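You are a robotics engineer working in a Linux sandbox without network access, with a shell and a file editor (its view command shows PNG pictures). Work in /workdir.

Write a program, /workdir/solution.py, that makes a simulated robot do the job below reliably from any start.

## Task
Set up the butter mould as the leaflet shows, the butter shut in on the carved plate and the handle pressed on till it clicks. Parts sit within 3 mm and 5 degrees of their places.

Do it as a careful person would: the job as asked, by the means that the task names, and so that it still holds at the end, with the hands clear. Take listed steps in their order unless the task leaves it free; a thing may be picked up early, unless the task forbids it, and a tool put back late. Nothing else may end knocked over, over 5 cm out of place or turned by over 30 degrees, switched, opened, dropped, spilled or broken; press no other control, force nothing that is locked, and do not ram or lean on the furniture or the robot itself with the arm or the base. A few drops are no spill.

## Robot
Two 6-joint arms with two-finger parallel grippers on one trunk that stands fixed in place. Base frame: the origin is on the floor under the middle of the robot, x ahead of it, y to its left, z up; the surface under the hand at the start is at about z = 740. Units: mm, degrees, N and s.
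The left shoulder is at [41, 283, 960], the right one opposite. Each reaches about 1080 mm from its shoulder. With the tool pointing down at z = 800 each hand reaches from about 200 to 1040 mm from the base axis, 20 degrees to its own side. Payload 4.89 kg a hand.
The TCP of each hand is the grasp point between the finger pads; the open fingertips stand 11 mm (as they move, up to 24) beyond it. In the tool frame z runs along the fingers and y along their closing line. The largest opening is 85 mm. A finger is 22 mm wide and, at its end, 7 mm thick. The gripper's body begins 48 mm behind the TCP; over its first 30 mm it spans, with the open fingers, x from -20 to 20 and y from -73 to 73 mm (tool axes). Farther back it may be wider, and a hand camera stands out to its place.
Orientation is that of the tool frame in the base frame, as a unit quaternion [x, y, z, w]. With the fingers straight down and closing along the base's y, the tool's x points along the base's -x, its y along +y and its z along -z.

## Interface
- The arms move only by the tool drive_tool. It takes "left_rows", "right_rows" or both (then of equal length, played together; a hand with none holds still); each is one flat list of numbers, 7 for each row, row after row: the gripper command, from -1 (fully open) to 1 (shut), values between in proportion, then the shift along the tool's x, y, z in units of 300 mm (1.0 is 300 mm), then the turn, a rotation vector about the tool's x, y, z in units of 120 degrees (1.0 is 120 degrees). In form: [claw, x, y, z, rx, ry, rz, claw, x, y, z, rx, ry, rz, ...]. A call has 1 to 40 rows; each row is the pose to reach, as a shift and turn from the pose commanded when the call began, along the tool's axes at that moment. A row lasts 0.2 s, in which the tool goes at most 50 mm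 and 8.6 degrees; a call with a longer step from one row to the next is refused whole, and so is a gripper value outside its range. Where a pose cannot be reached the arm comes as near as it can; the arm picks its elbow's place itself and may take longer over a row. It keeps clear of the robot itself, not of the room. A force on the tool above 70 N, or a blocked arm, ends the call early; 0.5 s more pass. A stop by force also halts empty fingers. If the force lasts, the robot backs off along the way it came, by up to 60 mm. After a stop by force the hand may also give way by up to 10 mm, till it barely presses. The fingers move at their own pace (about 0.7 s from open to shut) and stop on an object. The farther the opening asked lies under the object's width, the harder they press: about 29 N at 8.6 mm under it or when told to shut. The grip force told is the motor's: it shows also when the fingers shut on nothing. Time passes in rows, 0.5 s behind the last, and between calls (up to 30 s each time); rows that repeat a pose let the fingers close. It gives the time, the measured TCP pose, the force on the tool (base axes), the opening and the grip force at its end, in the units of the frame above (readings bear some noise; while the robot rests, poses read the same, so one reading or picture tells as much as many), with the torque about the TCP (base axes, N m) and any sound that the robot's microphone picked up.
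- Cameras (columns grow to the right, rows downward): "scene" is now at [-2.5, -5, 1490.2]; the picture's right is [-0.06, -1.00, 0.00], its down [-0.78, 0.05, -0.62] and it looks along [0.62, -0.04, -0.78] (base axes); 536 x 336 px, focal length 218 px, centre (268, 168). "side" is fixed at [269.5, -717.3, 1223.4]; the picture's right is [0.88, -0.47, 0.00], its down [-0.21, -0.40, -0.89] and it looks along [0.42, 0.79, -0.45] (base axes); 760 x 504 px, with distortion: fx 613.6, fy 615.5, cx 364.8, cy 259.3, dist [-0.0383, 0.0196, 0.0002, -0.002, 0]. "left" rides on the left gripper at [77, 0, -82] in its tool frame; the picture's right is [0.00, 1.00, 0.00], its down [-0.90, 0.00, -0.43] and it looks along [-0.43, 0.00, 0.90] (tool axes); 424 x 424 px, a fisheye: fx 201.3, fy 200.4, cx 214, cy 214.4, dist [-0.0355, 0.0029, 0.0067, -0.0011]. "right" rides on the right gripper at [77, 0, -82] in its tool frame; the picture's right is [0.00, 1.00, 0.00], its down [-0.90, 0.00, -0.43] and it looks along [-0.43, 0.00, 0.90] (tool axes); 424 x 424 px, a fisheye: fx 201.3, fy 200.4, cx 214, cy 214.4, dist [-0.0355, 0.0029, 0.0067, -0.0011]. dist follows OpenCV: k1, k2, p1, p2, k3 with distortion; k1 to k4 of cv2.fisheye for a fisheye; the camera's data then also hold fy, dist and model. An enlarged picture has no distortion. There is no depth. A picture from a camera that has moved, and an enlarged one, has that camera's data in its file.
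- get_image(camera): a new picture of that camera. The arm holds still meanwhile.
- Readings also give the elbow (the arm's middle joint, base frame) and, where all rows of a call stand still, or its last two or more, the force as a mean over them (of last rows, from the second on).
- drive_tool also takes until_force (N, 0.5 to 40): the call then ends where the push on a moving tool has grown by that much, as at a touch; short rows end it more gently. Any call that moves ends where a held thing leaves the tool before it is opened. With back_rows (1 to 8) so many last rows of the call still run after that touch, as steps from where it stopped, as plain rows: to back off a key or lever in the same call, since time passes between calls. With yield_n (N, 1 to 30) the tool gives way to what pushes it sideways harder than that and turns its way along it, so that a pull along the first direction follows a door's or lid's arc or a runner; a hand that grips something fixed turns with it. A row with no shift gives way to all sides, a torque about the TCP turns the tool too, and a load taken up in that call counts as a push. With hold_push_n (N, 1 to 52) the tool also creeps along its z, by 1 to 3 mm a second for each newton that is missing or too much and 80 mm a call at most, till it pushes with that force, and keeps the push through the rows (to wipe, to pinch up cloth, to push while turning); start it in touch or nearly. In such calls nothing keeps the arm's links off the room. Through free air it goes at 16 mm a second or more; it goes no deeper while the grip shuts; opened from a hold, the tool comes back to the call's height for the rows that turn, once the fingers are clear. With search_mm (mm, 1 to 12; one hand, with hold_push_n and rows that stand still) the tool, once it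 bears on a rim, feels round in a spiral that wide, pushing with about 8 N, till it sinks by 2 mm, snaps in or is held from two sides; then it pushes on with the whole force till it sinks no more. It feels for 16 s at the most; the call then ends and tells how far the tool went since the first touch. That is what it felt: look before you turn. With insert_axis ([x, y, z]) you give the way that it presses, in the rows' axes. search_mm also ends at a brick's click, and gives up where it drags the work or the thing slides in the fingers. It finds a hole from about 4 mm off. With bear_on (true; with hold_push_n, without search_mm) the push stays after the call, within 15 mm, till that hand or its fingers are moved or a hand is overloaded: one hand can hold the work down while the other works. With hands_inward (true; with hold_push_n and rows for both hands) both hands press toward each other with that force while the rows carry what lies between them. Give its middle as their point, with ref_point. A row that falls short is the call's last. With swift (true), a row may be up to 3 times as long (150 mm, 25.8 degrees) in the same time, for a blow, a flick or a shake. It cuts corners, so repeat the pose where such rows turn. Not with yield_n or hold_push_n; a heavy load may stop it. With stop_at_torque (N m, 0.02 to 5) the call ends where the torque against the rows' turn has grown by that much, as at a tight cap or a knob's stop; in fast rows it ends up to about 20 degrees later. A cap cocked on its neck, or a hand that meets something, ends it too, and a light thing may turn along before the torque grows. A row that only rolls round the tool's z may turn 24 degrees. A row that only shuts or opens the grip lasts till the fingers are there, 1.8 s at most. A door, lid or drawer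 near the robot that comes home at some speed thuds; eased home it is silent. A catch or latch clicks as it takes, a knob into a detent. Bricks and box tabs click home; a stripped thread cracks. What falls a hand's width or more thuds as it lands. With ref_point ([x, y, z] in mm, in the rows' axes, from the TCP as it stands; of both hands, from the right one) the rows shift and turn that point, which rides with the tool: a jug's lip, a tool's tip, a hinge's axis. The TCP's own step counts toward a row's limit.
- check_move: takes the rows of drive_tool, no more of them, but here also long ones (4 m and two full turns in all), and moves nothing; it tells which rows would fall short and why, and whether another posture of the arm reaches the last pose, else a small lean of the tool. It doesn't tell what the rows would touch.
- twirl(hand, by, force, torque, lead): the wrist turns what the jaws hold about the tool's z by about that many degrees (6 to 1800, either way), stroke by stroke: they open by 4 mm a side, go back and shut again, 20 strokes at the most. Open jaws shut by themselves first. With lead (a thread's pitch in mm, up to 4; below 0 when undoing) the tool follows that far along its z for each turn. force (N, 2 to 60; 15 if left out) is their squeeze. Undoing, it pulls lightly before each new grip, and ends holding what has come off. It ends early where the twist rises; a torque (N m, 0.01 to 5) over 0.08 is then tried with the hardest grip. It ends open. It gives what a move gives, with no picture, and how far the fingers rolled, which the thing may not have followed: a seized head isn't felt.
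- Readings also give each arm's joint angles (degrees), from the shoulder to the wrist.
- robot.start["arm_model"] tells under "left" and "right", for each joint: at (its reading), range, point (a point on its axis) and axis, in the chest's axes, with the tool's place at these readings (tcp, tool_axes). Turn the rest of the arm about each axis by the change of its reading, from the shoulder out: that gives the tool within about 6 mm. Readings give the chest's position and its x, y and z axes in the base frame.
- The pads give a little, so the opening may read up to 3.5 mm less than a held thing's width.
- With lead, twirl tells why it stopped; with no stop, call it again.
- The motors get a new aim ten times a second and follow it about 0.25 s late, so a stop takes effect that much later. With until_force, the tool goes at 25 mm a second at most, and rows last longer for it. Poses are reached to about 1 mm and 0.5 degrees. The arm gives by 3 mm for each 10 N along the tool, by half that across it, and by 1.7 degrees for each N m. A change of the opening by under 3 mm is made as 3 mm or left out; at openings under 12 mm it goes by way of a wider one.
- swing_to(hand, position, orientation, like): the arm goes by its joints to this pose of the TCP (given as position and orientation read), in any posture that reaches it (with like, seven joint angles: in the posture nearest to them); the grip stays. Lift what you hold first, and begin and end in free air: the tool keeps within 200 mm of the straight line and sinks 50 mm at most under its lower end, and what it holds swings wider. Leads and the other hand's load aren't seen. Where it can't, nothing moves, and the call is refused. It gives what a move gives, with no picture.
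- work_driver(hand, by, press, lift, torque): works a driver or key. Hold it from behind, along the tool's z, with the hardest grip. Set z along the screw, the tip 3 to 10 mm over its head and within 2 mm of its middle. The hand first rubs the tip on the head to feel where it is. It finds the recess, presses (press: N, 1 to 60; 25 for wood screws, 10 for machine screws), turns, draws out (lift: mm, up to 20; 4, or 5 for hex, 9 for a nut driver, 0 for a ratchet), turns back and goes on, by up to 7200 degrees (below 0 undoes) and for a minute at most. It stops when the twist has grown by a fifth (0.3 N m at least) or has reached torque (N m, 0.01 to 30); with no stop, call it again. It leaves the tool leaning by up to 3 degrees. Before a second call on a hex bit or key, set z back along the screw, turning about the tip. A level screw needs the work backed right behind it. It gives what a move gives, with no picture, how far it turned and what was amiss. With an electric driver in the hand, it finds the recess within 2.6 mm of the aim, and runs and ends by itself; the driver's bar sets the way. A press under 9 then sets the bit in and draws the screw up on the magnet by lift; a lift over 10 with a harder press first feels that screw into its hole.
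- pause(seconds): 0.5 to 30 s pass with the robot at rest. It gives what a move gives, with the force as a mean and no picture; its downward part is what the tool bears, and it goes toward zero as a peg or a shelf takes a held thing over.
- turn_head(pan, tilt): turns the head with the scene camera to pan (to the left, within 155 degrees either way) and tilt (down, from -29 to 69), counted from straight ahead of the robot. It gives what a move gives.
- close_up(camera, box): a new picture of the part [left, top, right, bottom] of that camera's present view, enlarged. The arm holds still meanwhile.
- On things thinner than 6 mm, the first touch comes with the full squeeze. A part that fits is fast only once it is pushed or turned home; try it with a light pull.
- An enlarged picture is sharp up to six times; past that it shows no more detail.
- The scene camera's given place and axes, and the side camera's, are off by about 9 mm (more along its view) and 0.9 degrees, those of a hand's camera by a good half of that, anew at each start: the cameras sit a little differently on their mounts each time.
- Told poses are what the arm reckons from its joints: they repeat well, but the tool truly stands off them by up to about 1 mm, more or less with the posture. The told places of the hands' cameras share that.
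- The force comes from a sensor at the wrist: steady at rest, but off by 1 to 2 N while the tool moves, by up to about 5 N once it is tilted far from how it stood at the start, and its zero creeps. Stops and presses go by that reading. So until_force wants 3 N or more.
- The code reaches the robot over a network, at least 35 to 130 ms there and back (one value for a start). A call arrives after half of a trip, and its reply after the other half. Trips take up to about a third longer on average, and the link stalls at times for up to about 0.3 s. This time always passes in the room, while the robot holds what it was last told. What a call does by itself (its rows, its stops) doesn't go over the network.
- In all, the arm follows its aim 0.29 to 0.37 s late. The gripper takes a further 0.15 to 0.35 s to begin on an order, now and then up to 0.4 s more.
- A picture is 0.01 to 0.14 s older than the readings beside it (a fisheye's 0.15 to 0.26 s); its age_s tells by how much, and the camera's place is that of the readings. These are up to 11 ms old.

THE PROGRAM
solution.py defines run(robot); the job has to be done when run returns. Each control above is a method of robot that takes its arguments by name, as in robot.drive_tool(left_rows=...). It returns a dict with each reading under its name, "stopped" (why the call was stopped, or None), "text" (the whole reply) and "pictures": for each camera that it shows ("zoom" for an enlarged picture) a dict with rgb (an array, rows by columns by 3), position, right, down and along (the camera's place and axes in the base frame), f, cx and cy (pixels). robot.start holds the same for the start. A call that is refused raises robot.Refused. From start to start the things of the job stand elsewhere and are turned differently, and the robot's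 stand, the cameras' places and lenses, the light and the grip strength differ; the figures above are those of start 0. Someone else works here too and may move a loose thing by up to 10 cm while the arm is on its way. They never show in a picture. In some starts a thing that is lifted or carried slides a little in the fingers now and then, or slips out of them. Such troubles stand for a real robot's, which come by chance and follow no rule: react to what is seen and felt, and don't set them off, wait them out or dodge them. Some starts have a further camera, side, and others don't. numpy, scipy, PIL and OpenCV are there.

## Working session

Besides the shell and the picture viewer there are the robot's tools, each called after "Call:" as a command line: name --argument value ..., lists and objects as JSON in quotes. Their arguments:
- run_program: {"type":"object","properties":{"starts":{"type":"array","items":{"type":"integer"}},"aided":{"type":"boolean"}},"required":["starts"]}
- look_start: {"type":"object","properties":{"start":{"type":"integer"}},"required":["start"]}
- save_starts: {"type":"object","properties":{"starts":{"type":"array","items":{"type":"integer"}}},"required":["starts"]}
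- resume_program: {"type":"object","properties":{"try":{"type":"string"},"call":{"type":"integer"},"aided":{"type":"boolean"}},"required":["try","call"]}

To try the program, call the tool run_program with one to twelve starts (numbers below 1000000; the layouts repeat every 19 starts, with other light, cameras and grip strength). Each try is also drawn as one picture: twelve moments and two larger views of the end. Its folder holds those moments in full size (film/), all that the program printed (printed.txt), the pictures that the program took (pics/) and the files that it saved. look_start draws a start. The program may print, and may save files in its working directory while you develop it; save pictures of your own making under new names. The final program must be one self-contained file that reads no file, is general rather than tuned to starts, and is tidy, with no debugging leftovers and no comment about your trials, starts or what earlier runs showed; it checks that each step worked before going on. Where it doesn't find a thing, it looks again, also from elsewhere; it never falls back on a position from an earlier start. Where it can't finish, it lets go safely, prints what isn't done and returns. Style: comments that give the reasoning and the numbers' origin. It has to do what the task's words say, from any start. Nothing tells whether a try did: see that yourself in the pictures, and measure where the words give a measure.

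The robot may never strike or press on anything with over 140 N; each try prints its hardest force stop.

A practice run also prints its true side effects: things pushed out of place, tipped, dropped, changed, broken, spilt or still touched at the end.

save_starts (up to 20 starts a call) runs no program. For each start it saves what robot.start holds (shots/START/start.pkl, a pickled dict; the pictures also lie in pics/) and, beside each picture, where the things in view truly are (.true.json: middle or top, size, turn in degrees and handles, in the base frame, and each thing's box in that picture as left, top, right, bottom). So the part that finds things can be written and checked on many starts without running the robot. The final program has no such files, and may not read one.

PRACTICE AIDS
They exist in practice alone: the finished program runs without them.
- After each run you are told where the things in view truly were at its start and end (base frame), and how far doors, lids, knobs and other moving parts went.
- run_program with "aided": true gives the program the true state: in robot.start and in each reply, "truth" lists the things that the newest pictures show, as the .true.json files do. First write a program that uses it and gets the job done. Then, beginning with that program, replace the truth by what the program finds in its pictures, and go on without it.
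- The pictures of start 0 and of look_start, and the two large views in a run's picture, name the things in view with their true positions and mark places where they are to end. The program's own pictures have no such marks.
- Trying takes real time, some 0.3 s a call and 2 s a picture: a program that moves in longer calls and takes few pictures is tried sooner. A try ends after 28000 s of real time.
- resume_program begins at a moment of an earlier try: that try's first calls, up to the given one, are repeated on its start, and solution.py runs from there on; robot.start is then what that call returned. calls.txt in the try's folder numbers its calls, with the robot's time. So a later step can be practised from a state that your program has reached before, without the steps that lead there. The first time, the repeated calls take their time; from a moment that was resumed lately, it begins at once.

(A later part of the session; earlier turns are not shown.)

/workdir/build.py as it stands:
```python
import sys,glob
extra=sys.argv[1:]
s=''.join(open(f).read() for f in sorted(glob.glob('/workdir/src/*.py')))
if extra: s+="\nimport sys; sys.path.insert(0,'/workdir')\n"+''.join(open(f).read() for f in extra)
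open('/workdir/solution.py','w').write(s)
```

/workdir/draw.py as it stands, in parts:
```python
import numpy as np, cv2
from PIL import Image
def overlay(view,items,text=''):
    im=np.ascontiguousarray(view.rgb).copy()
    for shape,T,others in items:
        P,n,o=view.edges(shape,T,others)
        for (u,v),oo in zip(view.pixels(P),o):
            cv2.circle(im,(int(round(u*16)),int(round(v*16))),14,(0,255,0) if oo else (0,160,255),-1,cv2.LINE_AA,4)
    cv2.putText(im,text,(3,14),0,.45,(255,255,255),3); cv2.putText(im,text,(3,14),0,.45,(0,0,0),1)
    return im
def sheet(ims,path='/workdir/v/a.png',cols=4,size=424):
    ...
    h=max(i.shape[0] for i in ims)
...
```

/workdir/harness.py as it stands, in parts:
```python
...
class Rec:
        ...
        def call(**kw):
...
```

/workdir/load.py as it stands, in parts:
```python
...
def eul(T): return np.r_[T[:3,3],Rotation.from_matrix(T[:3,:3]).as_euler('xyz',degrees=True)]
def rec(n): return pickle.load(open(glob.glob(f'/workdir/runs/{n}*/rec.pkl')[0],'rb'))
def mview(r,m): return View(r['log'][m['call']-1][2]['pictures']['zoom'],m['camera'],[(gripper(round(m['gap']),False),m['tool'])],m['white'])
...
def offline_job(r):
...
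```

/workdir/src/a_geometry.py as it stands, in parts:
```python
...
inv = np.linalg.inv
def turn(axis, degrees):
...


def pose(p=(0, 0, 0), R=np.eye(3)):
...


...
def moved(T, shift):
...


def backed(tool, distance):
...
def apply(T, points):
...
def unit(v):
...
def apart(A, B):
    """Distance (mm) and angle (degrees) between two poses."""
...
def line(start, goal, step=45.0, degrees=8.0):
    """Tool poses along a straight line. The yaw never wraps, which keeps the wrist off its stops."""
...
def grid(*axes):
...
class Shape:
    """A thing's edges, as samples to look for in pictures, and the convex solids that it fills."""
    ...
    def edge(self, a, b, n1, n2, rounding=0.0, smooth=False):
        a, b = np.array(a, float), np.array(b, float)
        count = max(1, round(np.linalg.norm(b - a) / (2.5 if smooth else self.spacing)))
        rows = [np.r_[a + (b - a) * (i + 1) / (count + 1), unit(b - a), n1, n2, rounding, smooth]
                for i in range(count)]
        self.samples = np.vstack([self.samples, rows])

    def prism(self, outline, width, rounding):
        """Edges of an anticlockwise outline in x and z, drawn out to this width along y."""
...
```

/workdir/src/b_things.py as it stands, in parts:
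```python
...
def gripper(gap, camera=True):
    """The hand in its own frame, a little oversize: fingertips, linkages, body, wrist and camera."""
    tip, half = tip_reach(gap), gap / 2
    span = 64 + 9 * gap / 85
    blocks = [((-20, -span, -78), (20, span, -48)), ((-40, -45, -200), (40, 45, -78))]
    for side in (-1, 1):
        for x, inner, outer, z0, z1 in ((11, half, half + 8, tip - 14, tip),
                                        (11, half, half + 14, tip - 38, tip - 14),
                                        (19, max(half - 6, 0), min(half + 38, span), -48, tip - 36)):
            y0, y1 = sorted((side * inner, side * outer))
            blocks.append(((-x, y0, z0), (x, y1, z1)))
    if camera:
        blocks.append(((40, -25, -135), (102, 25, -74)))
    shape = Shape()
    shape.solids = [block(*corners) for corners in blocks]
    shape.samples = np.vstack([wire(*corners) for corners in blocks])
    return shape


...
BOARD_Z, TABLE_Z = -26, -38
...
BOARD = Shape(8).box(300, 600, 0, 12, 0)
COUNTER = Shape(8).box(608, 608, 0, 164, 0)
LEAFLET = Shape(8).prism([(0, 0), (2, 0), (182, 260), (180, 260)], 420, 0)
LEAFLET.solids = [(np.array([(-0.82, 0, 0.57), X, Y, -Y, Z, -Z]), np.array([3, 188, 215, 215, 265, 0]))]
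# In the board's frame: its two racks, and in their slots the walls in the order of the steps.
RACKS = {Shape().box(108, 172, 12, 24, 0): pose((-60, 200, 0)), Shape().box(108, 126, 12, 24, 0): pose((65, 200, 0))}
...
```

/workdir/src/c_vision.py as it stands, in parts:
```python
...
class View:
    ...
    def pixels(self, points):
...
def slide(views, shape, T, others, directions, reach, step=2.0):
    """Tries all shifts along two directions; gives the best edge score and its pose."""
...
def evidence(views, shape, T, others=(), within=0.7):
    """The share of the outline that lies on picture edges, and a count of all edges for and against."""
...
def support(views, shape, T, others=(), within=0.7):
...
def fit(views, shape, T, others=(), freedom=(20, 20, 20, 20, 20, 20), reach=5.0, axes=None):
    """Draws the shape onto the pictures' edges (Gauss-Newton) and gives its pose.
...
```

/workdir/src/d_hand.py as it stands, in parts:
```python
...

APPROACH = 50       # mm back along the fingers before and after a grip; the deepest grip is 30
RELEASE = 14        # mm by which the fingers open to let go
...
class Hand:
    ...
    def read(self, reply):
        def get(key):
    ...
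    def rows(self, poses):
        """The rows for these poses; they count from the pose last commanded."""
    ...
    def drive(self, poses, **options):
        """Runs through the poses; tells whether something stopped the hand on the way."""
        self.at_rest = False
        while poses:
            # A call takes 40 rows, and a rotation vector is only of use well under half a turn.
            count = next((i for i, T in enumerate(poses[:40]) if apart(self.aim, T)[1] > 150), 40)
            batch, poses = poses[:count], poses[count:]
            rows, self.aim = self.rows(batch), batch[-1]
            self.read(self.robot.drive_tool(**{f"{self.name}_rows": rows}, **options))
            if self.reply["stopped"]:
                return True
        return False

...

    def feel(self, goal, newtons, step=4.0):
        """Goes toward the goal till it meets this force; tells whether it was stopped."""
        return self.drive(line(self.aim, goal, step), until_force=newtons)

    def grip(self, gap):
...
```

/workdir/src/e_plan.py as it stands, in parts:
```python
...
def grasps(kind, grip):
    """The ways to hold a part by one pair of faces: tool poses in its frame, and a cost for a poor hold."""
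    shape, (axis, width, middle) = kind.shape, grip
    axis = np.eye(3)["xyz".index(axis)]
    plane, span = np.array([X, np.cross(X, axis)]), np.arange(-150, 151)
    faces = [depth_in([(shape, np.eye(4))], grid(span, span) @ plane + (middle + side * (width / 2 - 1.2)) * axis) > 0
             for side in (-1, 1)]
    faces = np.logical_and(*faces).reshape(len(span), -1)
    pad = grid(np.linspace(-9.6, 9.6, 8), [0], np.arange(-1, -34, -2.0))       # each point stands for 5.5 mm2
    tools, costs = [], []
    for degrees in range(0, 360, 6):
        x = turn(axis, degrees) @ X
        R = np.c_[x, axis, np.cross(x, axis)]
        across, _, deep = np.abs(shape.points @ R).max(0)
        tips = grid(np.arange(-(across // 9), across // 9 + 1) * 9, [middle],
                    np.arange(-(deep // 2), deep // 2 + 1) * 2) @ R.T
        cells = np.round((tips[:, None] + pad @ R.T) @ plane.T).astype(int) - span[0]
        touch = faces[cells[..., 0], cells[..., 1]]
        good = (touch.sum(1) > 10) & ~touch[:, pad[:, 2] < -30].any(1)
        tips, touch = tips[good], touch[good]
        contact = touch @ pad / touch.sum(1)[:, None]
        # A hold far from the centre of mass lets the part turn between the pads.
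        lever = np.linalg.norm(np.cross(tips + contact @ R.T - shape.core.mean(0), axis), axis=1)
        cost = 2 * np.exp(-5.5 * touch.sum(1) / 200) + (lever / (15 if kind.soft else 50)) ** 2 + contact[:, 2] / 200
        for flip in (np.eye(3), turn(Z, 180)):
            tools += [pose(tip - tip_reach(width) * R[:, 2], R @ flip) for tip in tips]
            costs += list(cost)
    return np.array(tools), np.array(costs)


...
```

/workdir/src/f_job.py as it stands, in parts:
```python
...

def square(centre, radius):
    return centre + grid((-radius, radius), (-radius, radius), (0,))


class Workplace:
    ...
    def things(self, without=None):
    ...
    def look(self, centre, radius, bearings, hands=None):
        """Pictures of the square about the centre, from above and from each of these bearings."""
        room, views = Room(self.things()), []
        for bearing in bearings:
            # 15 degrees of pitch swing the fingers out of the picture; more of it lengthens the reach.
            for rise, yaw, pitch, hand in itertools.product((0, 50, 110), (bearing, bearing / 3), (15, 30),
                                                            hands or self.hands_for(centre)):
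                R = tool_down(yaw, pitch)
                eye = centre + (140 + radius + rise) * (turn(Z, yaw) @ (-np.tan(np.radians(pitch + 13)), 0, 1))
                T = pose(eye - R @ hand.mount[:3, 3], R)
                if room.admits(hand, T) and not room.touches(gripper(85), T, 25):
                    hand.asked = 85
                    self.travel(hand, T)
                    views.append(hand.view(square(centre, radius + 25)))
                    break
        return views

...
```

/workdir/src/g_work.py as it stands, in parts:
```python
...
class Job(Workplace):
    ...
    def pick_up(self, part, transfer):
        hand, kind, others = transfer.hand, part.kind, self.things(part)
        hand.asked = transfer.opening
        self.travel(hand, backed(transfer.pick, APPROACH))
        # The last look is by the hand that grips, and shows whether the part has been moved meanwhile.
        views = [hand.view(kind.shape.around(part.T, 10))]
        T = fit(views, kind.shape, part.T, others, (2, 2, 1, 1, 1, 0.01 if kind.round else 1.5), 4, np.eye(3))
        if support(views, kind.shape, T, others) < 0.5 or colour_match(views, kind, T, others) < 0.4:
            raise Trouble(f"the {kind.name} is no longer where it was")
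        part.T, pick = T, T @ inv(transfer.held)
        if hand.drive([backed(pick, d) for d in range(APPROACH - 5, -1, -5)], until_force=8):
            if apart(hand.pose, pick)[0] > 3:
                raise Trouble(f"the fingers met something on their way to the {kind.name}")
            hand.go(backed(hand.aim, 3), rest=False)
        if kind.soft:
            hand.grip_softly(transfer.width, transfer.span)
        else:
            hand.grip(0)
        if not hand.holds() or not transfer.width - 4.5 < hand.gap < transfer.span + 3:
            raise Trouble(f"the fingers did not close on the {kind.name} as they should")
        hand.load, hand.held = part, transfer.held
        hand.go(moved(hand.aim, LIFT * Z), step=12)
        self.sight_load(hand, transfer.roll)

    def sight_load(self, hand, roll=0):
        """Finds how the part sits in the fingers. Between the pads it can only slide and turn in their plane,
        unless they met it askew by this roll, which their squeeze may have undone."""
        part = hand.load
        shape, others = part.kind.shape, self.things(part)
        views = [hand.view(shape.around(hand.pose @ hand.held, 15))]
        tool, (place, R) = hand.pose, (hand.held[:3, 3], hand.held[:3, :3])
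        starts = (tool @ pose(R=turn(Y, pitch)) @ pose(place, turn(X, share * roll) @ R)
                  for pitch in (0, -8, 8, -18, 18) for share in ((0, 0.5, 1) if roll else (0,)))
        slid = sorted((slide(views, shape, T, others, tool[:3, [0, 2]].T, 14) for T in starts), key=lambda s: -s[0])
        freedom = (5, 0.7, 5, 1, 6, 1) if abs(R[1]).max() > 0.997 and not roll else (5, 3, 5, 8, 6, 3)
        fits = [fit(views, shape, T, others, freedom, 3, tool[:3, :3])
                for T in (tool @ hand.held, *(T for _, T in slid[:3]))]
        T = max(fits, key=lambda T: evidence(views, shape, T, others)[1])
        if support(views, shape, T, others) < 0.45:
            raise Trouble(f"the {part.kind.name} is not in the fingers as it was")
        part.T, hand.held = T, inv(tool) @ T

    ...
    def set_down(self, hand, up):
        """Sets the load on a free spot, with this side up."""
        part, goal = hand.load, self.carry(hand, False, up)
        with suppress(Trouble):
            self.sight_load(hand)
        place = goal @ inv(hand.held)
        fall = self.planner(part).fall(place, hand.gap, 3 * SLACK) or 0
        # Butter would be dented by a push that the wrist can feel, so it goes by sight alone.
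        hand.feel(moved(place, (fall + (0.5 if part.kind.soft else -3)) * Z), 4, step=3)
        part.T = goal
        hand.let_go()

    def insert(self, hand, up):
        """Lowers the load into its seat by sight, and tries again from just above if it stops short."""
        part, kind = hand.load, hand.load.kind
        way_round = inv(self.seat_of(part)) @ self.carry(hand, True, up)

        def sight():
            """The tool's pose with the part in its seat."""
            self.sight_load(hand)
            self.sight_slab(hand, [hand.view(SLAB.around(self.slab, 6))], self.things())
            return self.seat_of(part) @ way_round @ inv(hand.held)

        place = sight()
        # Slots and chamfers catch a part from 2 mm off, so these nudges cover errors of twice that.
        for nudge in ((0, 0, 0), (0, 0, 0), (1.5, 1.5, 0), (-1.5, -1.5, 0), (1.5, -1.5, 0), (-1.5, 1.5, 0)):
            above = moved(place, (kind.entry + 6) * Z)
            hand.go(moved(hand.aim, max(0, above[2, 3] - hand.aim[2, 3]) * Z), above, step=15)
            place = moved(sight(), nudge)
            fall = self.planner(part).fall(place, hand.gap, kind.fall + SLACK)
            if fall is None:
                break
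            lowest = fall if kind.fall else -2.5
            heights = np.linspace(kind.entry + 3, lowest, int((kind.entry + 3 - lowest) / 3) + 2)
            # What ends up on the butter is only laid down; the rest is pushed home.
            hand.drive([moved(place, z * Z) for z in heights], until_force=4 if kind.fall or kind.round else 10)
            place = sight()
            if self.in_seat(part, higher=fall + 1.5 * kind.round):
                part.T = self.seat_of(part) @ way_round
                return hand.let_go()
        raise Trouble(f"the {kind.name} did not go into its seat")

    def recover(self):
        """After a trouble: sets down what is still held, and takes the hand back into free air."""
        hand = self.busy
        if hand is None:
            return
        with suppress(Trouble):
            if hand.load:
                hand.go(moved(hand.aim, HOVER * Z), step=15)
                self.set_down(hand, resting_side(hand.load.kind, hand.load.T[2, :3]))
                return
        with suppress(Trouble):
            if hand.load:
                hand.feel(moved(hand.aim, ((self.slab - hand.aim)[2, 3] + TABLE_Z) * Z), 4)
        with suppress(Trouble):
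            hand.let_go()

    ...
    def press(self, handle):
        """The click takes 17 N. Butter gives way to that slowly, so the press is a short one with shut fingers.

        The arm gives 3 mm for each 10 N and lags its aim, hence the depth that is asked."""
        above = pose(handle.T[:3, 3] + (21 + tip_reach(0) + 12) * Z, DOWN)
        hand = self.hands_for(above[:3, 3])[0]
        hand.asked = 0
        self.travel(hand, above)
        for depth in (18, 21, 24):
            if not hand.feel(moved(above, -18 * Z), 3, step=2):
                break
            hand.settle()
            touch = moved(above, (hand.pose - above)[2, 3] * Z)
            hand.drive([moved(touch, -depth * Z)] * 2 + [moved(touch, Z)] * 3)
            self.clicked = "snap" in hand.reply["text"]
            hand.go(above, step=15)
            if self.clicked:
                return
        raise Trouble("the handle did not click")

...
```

View /workdir/v/a.png

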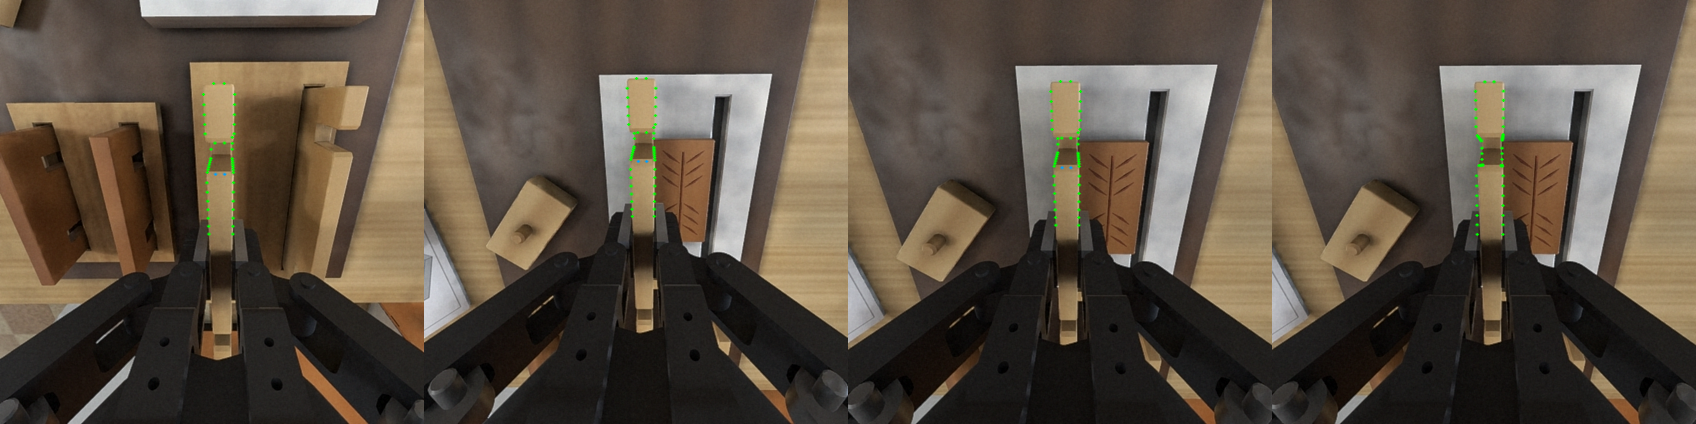

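```bash
cd /workdir && python3 - <<'E'
p='src/a_geometry.py'; s=open(p).read()
s=s.replace('''        count = max(1, round(np.linalg.norm(b - a) / (2.5 if smooth else self.spacing)))
''','''        # A wall seen edge-on is placed by its short cross edges alone, so these get more samples.
        length = np.linalg.norm(b - a)
        count = max(5 if length > 9 else 1, round(length / (2.5 if smooth else self.spacing)))
''')
open(p,'w').write(s)
p='src/b_things.py'; s=open(p).read()
s=s.replace("(19, max(half - 6, 0), min(half + 38, span)","(19, max(half - 6, min(half, 10)), min(half + 38, span)")
open(p,'w').write(s)
p='src/d_hand.py'; s=open(p).read()
s=s.replace('''            rows, self.aim = self.rows(batch), batch[-1]
            self.read(self.robot.drive_tool(**{f"{self.name}_rows": rows}, **options))
            if self.reply["stopped"]:
''','''            reply = self.robot.drive_tool(**{f"{self.name}_rows": self.rows(batch)}, **options)
            self.aim = batch[-1]
            self.read(reply)
            if reply["stopped"]:
''')
s=s.replace('''    def feel(self, goal, newtons, step=4.0):
        """Goes toward the goal till it meets this force; tells whether it was stopped."""
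        return self.drive(line(self.aim, goal, step), until_force=newtons)
''','''    def feel(self, *goals, newtons, step=3.0):
        """Goes by the goals till it meets this force; tells whether it was stopped."""
        return self.drive([T for a, b in zip((self.aim, *goals), goals) for T in line(a, b, step, 2)],
                          until_force=newtons)
''')
open(p,'w').write(s)
p='src/g_work.py'; s=open(p).read()
s=s.replace("hand.drive([backed(pick, d) for d in range(APPROACH - 5, -1, -5)], until_force=8)","hand.feel(backed(pick, APPROACH - 8), pick, newtons=8, step=5)")
s=s.replace("-3)) * Z), 4, step=3)","-3)) * Z), newtons=4)")
s=s.replace('''            lowest = fall if kind.fall else -2.5
            heights = np.linspace(kind.entry + 3, lowest, int((kind.entry + 3 - lowest) / 3) + 2)
            # What ends up on the butter is only laid down; the rest is pushed home.
            hand.drive([moved(place, z * Z) for z in heights], until_force=4 if kind.fall or kind.round else 10)
''','''            # The butter and what goes on top of it are only laid down; the rest is pushed home.
            hand.feel(moved(place, (kind.entry + 3) * Z), moved(place, (fall if kind.fall else -2.5) * Z),
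                      newtons=4 if kind.fall or kind.round else 10)
''')
s=s.replace("+ TABLE_Z) * Z), 4)","+ TABLE_Z) * Z), newtons=4)").replace("moved(above, -18 * Z), 3, step=2)","moved(above, -18 * Z), newtons=3, step=2)")
s=s.replace('''        T = max(fits, key=lambda T: evidence(views, shape, T, others)[1])
''','''        # A slide is the exception, so it has to show in more edges than the pose as it was.
        T = max(fits, key=lambda T: evidence(views, shape, T, others)[1] - 0.5 * sum(apart(T, fits[0])))
''')
open(p,'w').write(s)
E
cat > t13.py <<'E'
# replay sight_load offline:  t13.py run call...
exec(open('load.py').read())
r=rec(sys.argv[1]); ims=[]
class H: pass
for m in r['marks']:
    if m.get('call') in map(int,sys.argv[2:]):
        j=offline_job(r); j.fixed.update({rack: j.fixed[BOARD] @ T for rack, T in RACKS.items()})
        for p,T in zip(j.parts,m['parts']): p.T=T
        h=H(); h.pose=m['tool']; h.held=m['held']; v=mview(r,m); h.view=lambda *a:v
        h.load=min((p for p in j.parts if p.T is not None),key=lambda p:apart(p.T,h.pose@h.held)[0])
        for d in ((0,0,0,0),(6,0,5,0),(-8,0,-4,10),(3,0,9,-15)):
            h.held=pose(d[:3],turn(Y,d[3]))@m['held']
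            try: j.sight_load(h); print(m['call'],d,eul(h.held),evidence([v],h.load.kind.shape,h.load.T,j.things(h.load)))
            except Trouble as e: print(e)
        ims.append(overlay(v,[(h.load.kind.shape,h.load.T,j.things(h.load))]))
sheet(ims)
E
python3 t13.py 022_start0 74 76 79 46 55
cat > t9.py <<'E'
exec(open('load.py').read())
r=rec('022_start0'); j=offline_job(r)
views=[mview(r,m) for m in r['marks'] if 'camera' in m and m['tag']=='/take_stock']
shape=LEAFLET
sc=[slide(views, shape, j.fixed[shape] @ pose(R=turn(Z, yaw)), (), (X, Y), 110, 5) for yaw in range(-12,13,3)]
for s,T in sc: print(round(s,2),eul(inv(j.slab)@T))
T=max(sc,key=lambda p:p[0])[1]
T=fit(views, shape, T, freedom=(9, 9, 0.1, 0.02, 0.02, 3), reach=6); print(eul(inv(j.slab)@T),support(views,shape,T,within=2.5))
sheet([overlay(v,[(shape,T,())]) for v in views])
E
python3 t9.py
```

```text
46 (0, 0, 0, 0) [  -0.16    0.37   23.72 -179.92    0.07  179.7 ] (np.float64(1.0), np.float64(63.0))
46 (6, 0, 5, 0) [  -0.16    0.37   23.71 -179.93    0.06  179.7 ] (np.float64(1.0), np.float64(63.0))
46 (-8, 0, -4, 10) [  -0.14    0.36   23.68 -179.93    0.03  179.7 ] (np.float64(1.0), np.float64(63.0))
46 (3, 0, 9, -15) [  -0.2     0.37   23.79 -179.92    0.13  179.69] (np.float64(1.0), np.float64(63.0))
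55 (0, 0, 0, 0) [  -0.07    0.43   23.65 -179.87   -0.79  179.68] (np.float64(1.0), np.float64(62.150000005960464))
55 (6, 0, 5, 0) [  -0.07    0.43   23.66 -179.87   -0.78  179.67] (np.float64(1.0), np.float64(62.150000005960464))
55 (-8, 0, -4, 10) [  -0.05    0.42   23.62 -179.88   -0.81  179.68] (np.float64(1.0), np.float64(62.150000005960464))
55 (3, 0, 9, -15) [  -0.07    0.43   23.65 -179.87   -0.79  179.68] (np.float64(1.0), np.float64(62.150000005960464))
74 (0, 0, 0, 0) [  -0.38    0.21   27.67 -179.95    0.53 -179.9 ] (np.float64(0.9537749290466309), np.float64(49.84937158226967))
74 (6, 0, 5, 0) [  -0.21    0.25   28.06 -179.87    0.21 -179.89] (np.float64(0.9394631125710228), np.float64(47.589797884225845))
74 (-8, 0, -4, 10) [  -2.81    0.31   23.01 -179.9     5.23 -179.95] (np.float64(0.9473684210526315), np.float64(50.15000006556511))
74 (3, 0, 9, -15) [   0.66    0.3    28.33 -179.61   -1.87 -179.68] (np.float64(0.9154117027025545), np.float64(74.9089728295803))
76 (0, 0, 0, 0) [  -1.59    0.52   23.87 -179.67    5.61  179.85] (np.float64(0.9824561403508771), np.float64(53.55000004172325))
76 (6, 0, 5, 0) [  -1.47    0.51   24.21 -179.67    5.34  179.86] (np.float64(0.9824561403508771), np.float64(53.55000004172325))
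76 (-8, 0, -4, 10) [  -3.42    0.45   18.62 -179.82   10.31  179.94] (np.float64(0.8507462686567164), np.float64(50.00000011920929))
76 (3, 0, 9, -15) [  -0.74    0.43   26.06 -179.64    3.8   179.94] (np.float64(0.9830508474576272), np.float64(55.55000004172325))
79 (0, 0, 0, 0) [  -1.26    0.3    26.22 -179.74    2.26 -179.88] (np.float64(0.9821428571428571), np.float64(52.55000004172325))
79 (6, 0, 5, 0) [   0.97    0.36   31.11 -179.85   -1.85 -179.94] (np.float64(0.9368421052631579), np.float64(83.0500001013279))
79 (-8, 0, -4, 10) [  -2.93    0.39   22.56 -179.77    5.65 -179.98] (np.float64(0.9824561403508771), np.float64(53.55000004172325))
79 (3, 0, 9, -15) [  -3.35    0.41   21.4  -179.74    6.62 -179.98] (np.float64(0.9649122807017544), np.float64(51.85000005364418))
0.0 [270.   0. -38.   0.   0. -12.]
0.0 [270.   0. -38.   0.   0.  -9.]
0.0 [270.   0. -38.   0.   0.  -6.]
0.0 [270.   0. -38.   0.   0.  -3.]
0.0 [270.   0. -38.   0.   0.   0.]
0.0 [270.   0. -38.   0.   0.   3.]
0.0 [270.   0. -38.   0.   0.   6.]
0.0 [270.   0. -38.   0.   0.   9.]
0.0 [270.   0. -38.   0.   0.  12.]
[270.   0. -38.   0.   0. -12.] 0.0
```

View /workdir/v/a.png

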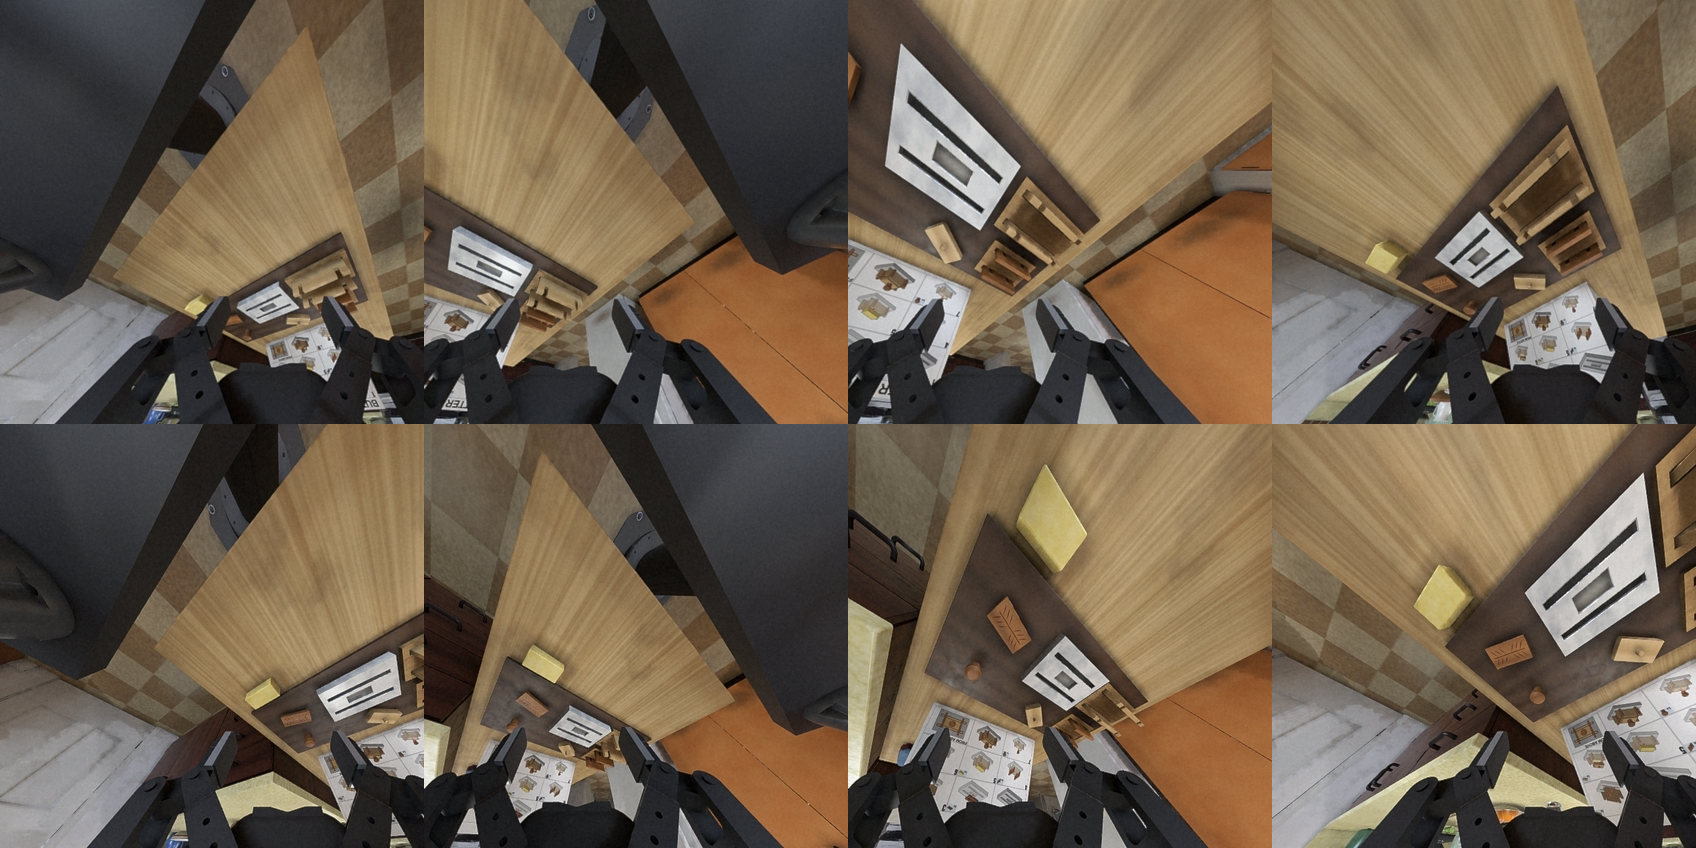

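```bash
cd /workdir && cat > t9.py <<'E'
exec(open('load.py').read())
r=rec('022_start0'); ims=[]
for m in r['marks']:
    if m.get('call') in (74,46) or (m.get('call')==21):
        v=mview(r,m); im=v.rgb.copy(); im=np.uint8(255*(im/255.)**0.6)
        for z,c in ((-48,(255,0,0)),(-54,(0,255,0)),(-60,(0,128,255))):
            for u in v.pixels(apply(m['tool'],[(20,y,z) for y in range(-40,41,4)])): cv2.circle(im,tuple(np.int32(u)),1,c,-1)
        if m['call']==74:
            for u in v.pixels(apply(m['tool'],[(x,0,-6) for x in (75,56.5,45.5,-45.5,-56.5,-75)])): cv2.circle(im,tuple(np.int32(u)),1,(255,0,255),-1)
        ims.append(im[224:,112:312])
sheet(ims,size=550)
E
python3 t9.py
```

```text
(no output)
```

View /workdir/v/a.png

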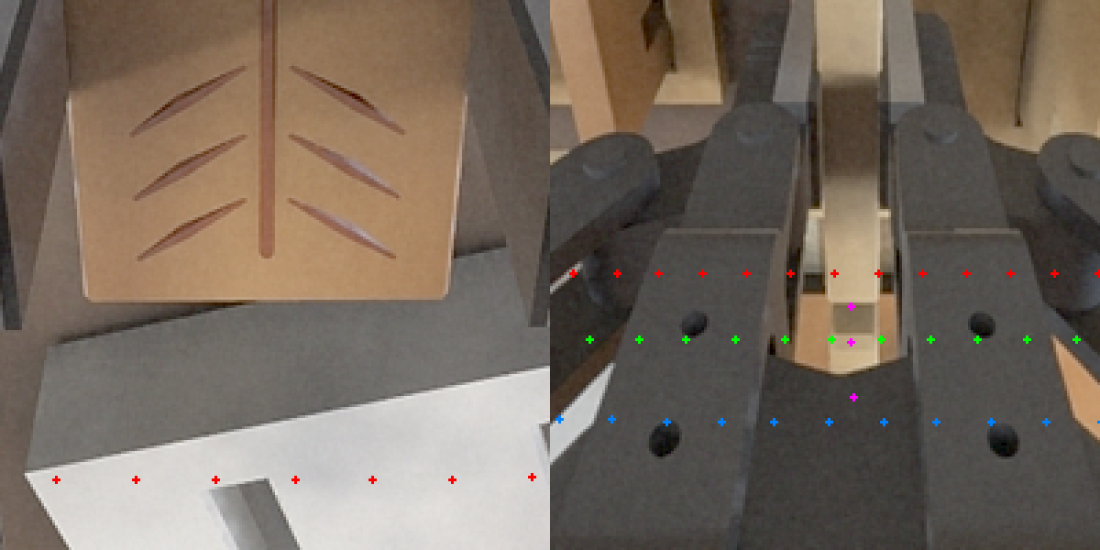

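```bash
cd /workdir && python3 - <<'E'
p='src/b_things.py'; s=open(p).read()
s=s.replace('''    blocks = [((-20, -span, -78), (20, span, -48)), ((-40, -45, -200), (40, 45, -78))]
''','''    blocks = [((-20, -12, -78), (20, 12, -56)), ((-40, -45, -200), (40, 45, -78))]
''')
s=s.replace('''min(half + 38, span), -48, tip - 36)):''','''min(half + 38, span), -48, tip - 36),
                                        (20, 12, span, -78, -48)):''')
s=s.replace('''LEAFLET = Shape(8).prism([(0, 0), (2, 0), (182, 260), (180, 260)], 420, 0)
LEAFLET.solids = [(np.array([(-0.82, 0, 0.57), X, Y, -Y, Z, -Z]), np.array([3, 188, 215, 215, 265, 0]))]
''','''LEAFLET = Shape(8).prism([(0, 0), (182, 0), (182, 260)], 420, 0)
LEAFLET.solids = [(np.array([unit(np.array([-260, 0, 182])), X, Y, -Y, -Z]), np.array([0, 182, 210, 210, 0]))]
''')
open(p,'w').write(s)
p='src/e_plan.py'; s=open(p).read()
s=s.replace('''    pad = grid(np.linspace(-9.6, 9.6, 8), [0], np.arange(-1, -34, -2.0))       # each point stands for 5.5 mm2
''','''    # Each point stands for 5.5 mm2. The last row stays free: in a deeper grip the palm hides a wall's far end.
    pad = grid(np.linspace(-9.6, 9.6, 8), [0], np.arange(-1, -24, -2.0))
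''')
s=s.replace("~touch[:, pad[:, 2] < -30].any(1)","~touch[:, pad[:, 2] < -22].any(1)")
open(p,'w').write(s)
p='src/d_hand.py'; s=open(p).read()
s=s.replace("the deepest grip is 30","the deepest grip is 22")
open(p,'w').write(s)
p='src/f_job.py'; s=open(p).read()
s=s.replace('''def square(centre, radius):
    return centre + grid((-radius, radius), (-radius, radius), (0,))
''','''def ring(centre, radius):
    return centre + radius * np.array([turn(Z, degrees) @ X for degrees in range(0, 360, 30)])
''').replace("square(centre, radius + 25)","ring(centre, radius + 25)").replace("Pictures of the square about the centre","Pictures of the ring about the centre")
open(p,'w').write(s)
E
python3 t13.py 022_start0 74 76 79; sed -i 's/for s,T in sc: print.*//' t9.py;  cat > t9.py <<'E'
exec(open('load.py').read())
r=rec('022_start0'); j=offline_job(r)
views=[mview(r,m) for m in r['marks'] if 'camera' in m and m['tag']=='/take_stock']
shape=LEAFLET
sc=[slide(views, shape, j.fixed[shape] @ pose(R=turn(Z, yaw)), (), (X, Y), 110, 5) for yaw in range(-12,13,3)]
for s,T in sc: print(round(s,2),eul(inv(j.slab)@T))
T=max(sc,key=lambda p:p[0])[1]
T=fit(views, shape, T, freedom=(9, 9, 0.1, 0.02, 0.02, 3), reach=6); print(eul(inv(j.slab)@T),support(views,shape,T,within=2.5))
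sheet([overlay(v,[(shape,T,())]) for v in [views[i] for i in (2,3,6,7)]])
E
python3 t9.py
```

```text
74 (0, 0, 0, 0) [   0.06    0.26   28.48 -179.73   -0.25 -179.82] (np.float64(0.9376678466796875), np.float64(55.506335854530334))
74 (6, 0, 5, 0) [   0.05    0.26   28.5  -179.74   -0.24 -179.82] (np.float64(0.9381073460434423), np.float64(55.55564737319946))
74 (-8, 0, -4, 10) [  -2.65    0.24   23.4  -179.95    4.89 -179.91] (np.float64(0.967741935483871), np.float64(56.85000005364418))
74 (3, 0, 9, -15) [   0.64    0.25   27.51 -179.72   -1.82 -179.65] (np.float64(0.91), np.float64(82.2386426627636))
76 (0, 0, 0, 0) [  -1.74    0.46   24.73 -179.72    3.26  179.95] (np.float64(0.9701492537313433), np.float64(61.85000005364418))
76 (6, 0, 5, 0) [  -1.76    0.45   24.76 -179.71    3.28  179.96] (np.float64(0.9701492537313433), np.float64(61.85000005364418))
76 (-8, 0, -4, 10) [  -3.43    0.48   18.65 -179.81   10.33  179.91] (np.float64(0.8382352941176471), np.float64(49.30000013113022))
76 (3, 0, 9, -15) [   0.49    0.27   28.82 -179.55    1.4  -179.76] (np.float64(0.9705882352941176), np.float64(63.040965765714645))
79 (0, 0, 0, 0) [  -1.84    0.37   24.99 -179.74    3.4  -179.96] (np.float64(0.9848484848484849), np.float64(62.55000004172325))
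79 (6, 0, 5, 0) [  -2.55    0.48   23.44 -179.79    4.88  179.88] (np.float64(0.9838709677419355), np.float64(58.55000004172325))
79 (-8, 0, -4, 10) [  -2.64    0.48   23.17 -179.79    5.09  179.88] (np.float64(0.9838709677419355), np.float64(58.55000004172325))
79 (3, 0, 9, -15) [  -2.66    0.49   23.08 -179.79    5.13  179.88] (np.float64(0.9838709677419355), np.float64(58.55000004172325))
0.5 [239.99   4.91 -38.     0.     0.   -12.  ]
0.51 [230.02  -5.12 -38.     0.     0.    -9.  ]
0.57 [275.04 -14.99 -38.     0.     0.    -6.  ]
0.68 [265.06 -20.01 -38.     0.     0.    -3.  ]
0.77 [270.09 -30.   -38.     0.     0.     0.  ]
0.83 [270.1 -35.  -38.    0.    0.    3. ]
0.81 [270.12 -40.   -38.     0.     0.     6.  ]
0.73 [270.13 -45.   -38.     0.     0.     9.  ]
0.64 [275.13 -44.98 -38.     0.     0.    12.  ]
[272.7  -36.94 -38.01  -0.     0.     4.31] 0.8396482907220691
```

View /workdir/v/a.png

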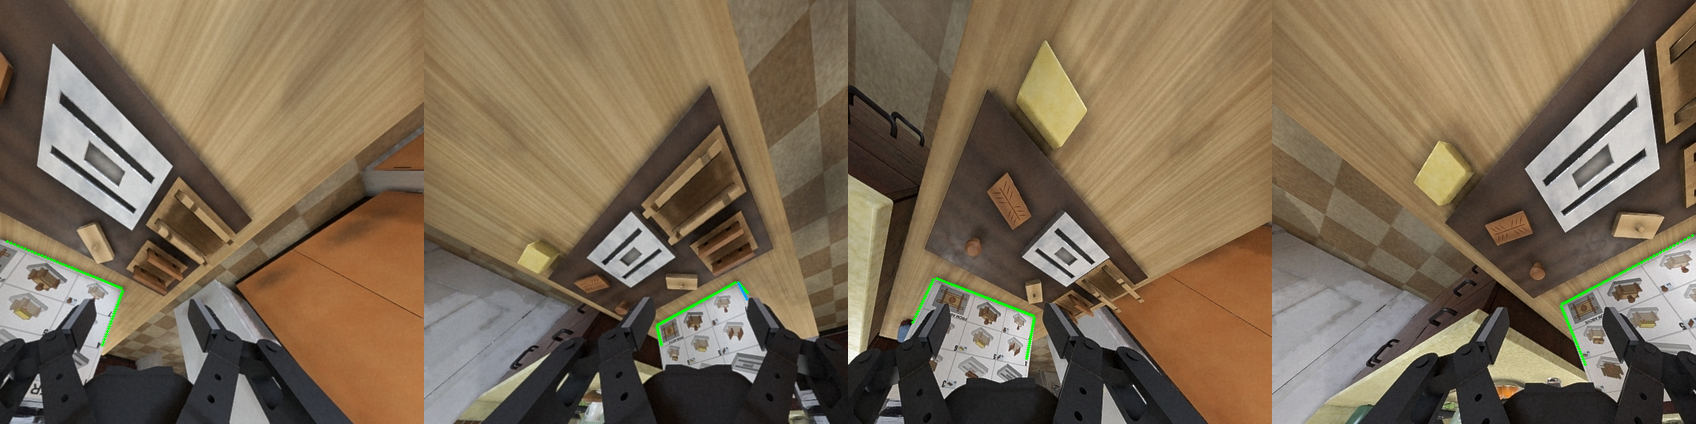

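```bash
cd /workdir && python3 build.py devrun.py
```

```text
(no output)
```

Call:
run_program --starts '[0]'

```text
start 0: the program ran to its end; ended at 793 s after 323 calls; force stops 0; side effects: none; picture: runs/023_start0/film.png
truly, at the start (base frame, mm): carved plate middle [576.0, -236.0, 761.0], turned -107.0 degrees; long mould side middle [545.0, 150.0, 786.0], turned -90.0 degrees; short mould end middle [670.0, 150.0, 780.0], turned -90.0 degrees; long mould side middle [605.0, 150.0, 786.0], turned -90.0 degrees; short mould end middle [730.0, 150.0, 780.0], turned -90.0 degrees; cold butter pat middle [447.0, -267.0, 757.0], turned -90.0 degrees; mould presser middle [728.0, -9.0, 771.0], turned -129.0 degrees; presser handle middle [693.0, -252.0, 773.0], turned -82.0 degrees; grooved marble slab middle [585.0, -50.0, 765.0], turned -90.0 degrees; butter board middle [635.0, -50.0, 752.0], turned -90.0 degrees
truly, at the end (base frame, mm): carved plate middle [585.0, -50.0, 779.0], turned -90.0 degrees; long mould side middle [556.0, -51.0, 800.0], turned -90.0 degrees; short mould end middle [670.0, 150.0, 780.0], turned -90.0 degrees; long mould side middle [614.0, -50.0, 800.0], turned -90.0 degrees; short mould end middle [730.0, 150.0, 780.0], turned -90.0 degrees; cold butter pat middle [447.0, -267.0, 757.0], turned -90.0 degrees; mould presser middle [728.0, -9.0, 771.0], turned -129.0 degrees; presser handle middle [693.0, -252.0, 773.0], turned -82.0 degrees
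uld {'col': 0.8, 'sup': 0.66}
Looking again, as the fingers did not close on the short end as they should.
271   654 recover  cpu 0
275   662 inspect short end True [718.5 149.3 798.5 -15.0 -1.0 90.2] {'col': 0.77, 'sup': 0.67} cpu 10
276   662 plan left seat=True up=[0. 0. 1.] roll=0 w=10 open=34 lean=15 yaw=-90 held=[-9.0 -0.0 33.9 180.0 0.0 0.0] cpu 0
278   677 pick_up TROUBLE the short end is no longer where it was {'col': 0.77, 'sup': 0.37}
Looking again, as the short end is no longer where it was.
280   680 recover  cpu 0
284   687 inspect short end True [718.6 149.7 798.0 -15.0 -2.2 90.8] {'col': 0.32, 'sup': 0.66} cpu 6
285   687 plan left seat=True up=[0. 0. 1.] roll=0 w=10 open=34 lean=15 yaw=-89 held=[-0.0 -0.0 35.9 180.0 0.0 0.0] cpu 0
289   704 pick_up TROUBLE the fingers did not close on the short end as they should {'col': 0.55, 'sup': 0.51}
Looking again, as the fingers did not close on the short end as they should.
291   707 recover  cpu 0
295   714 inspect short end True [718.3 149.6 798.5 -15.0 -2.7 90.9] {'col': 0.8, 'sup': 0.63} cpu 11
296   714 plan left seat=True up=[0. 0. 1.] roll=0 w=10 open=34 lean=15 yaw=-89 held=[-0.0 -0.0 35.9 180.0 0.0 0.0] cpu 0
298   730 pick_up TROUBLE the short end is no longer where it was {'col': 0.8, 'sup': 0.39}
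Looking again, as the short end is no longer where it was.
300   733 recover  cpu 0
304   740 inspect short end True [720.0 151.9 795.0 -14.7 -0.8 90.0] {'col': 0.76, 'sup': 0.71} cpu 9
305   740 plan left seat=True up=[0. 0. 1.] roll=0 w=10 open=34 lean=15 yaw=90 held=[0.0 0.0 37.9 180.0 0.0 180.0] cpu 0
309   757 pick_up TROUBLE the fingers did not close on the short end as they should {'col': 0.77, 'sup': 0.63}
Looking again, as the fingers did not close on the short end as they should.
311   760 recover  cpu 0
315   769 inspect short end True [719.5 151.0 796.1 -14.8 0.6 89.6] {'col': 0.8, 'sup': 0.66} cpu 8
316   769 plan left seat=True up=[0. 0. 1.] roll=0 w=10 open=34 lean=15 yaw=90 held=[0.0 0.0 37.9 180.0 0.0 180.0] cpu 0
320   785 pick_up TROUBLE the fingers did not close on the short end as they should {'col': 0.78, 'sup': 0.61}
Looking again, as the fingers did not close on the short end as they should.
322   788 recover  cpu 0
Stopping, as the short end could not be put in its seat.
Not done: the short end is not in its seat; the short end is not in its seat; the butter is not in its seat; the presser is not in its seat; the handle is not in its seat; the handle is not pressed on.
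```

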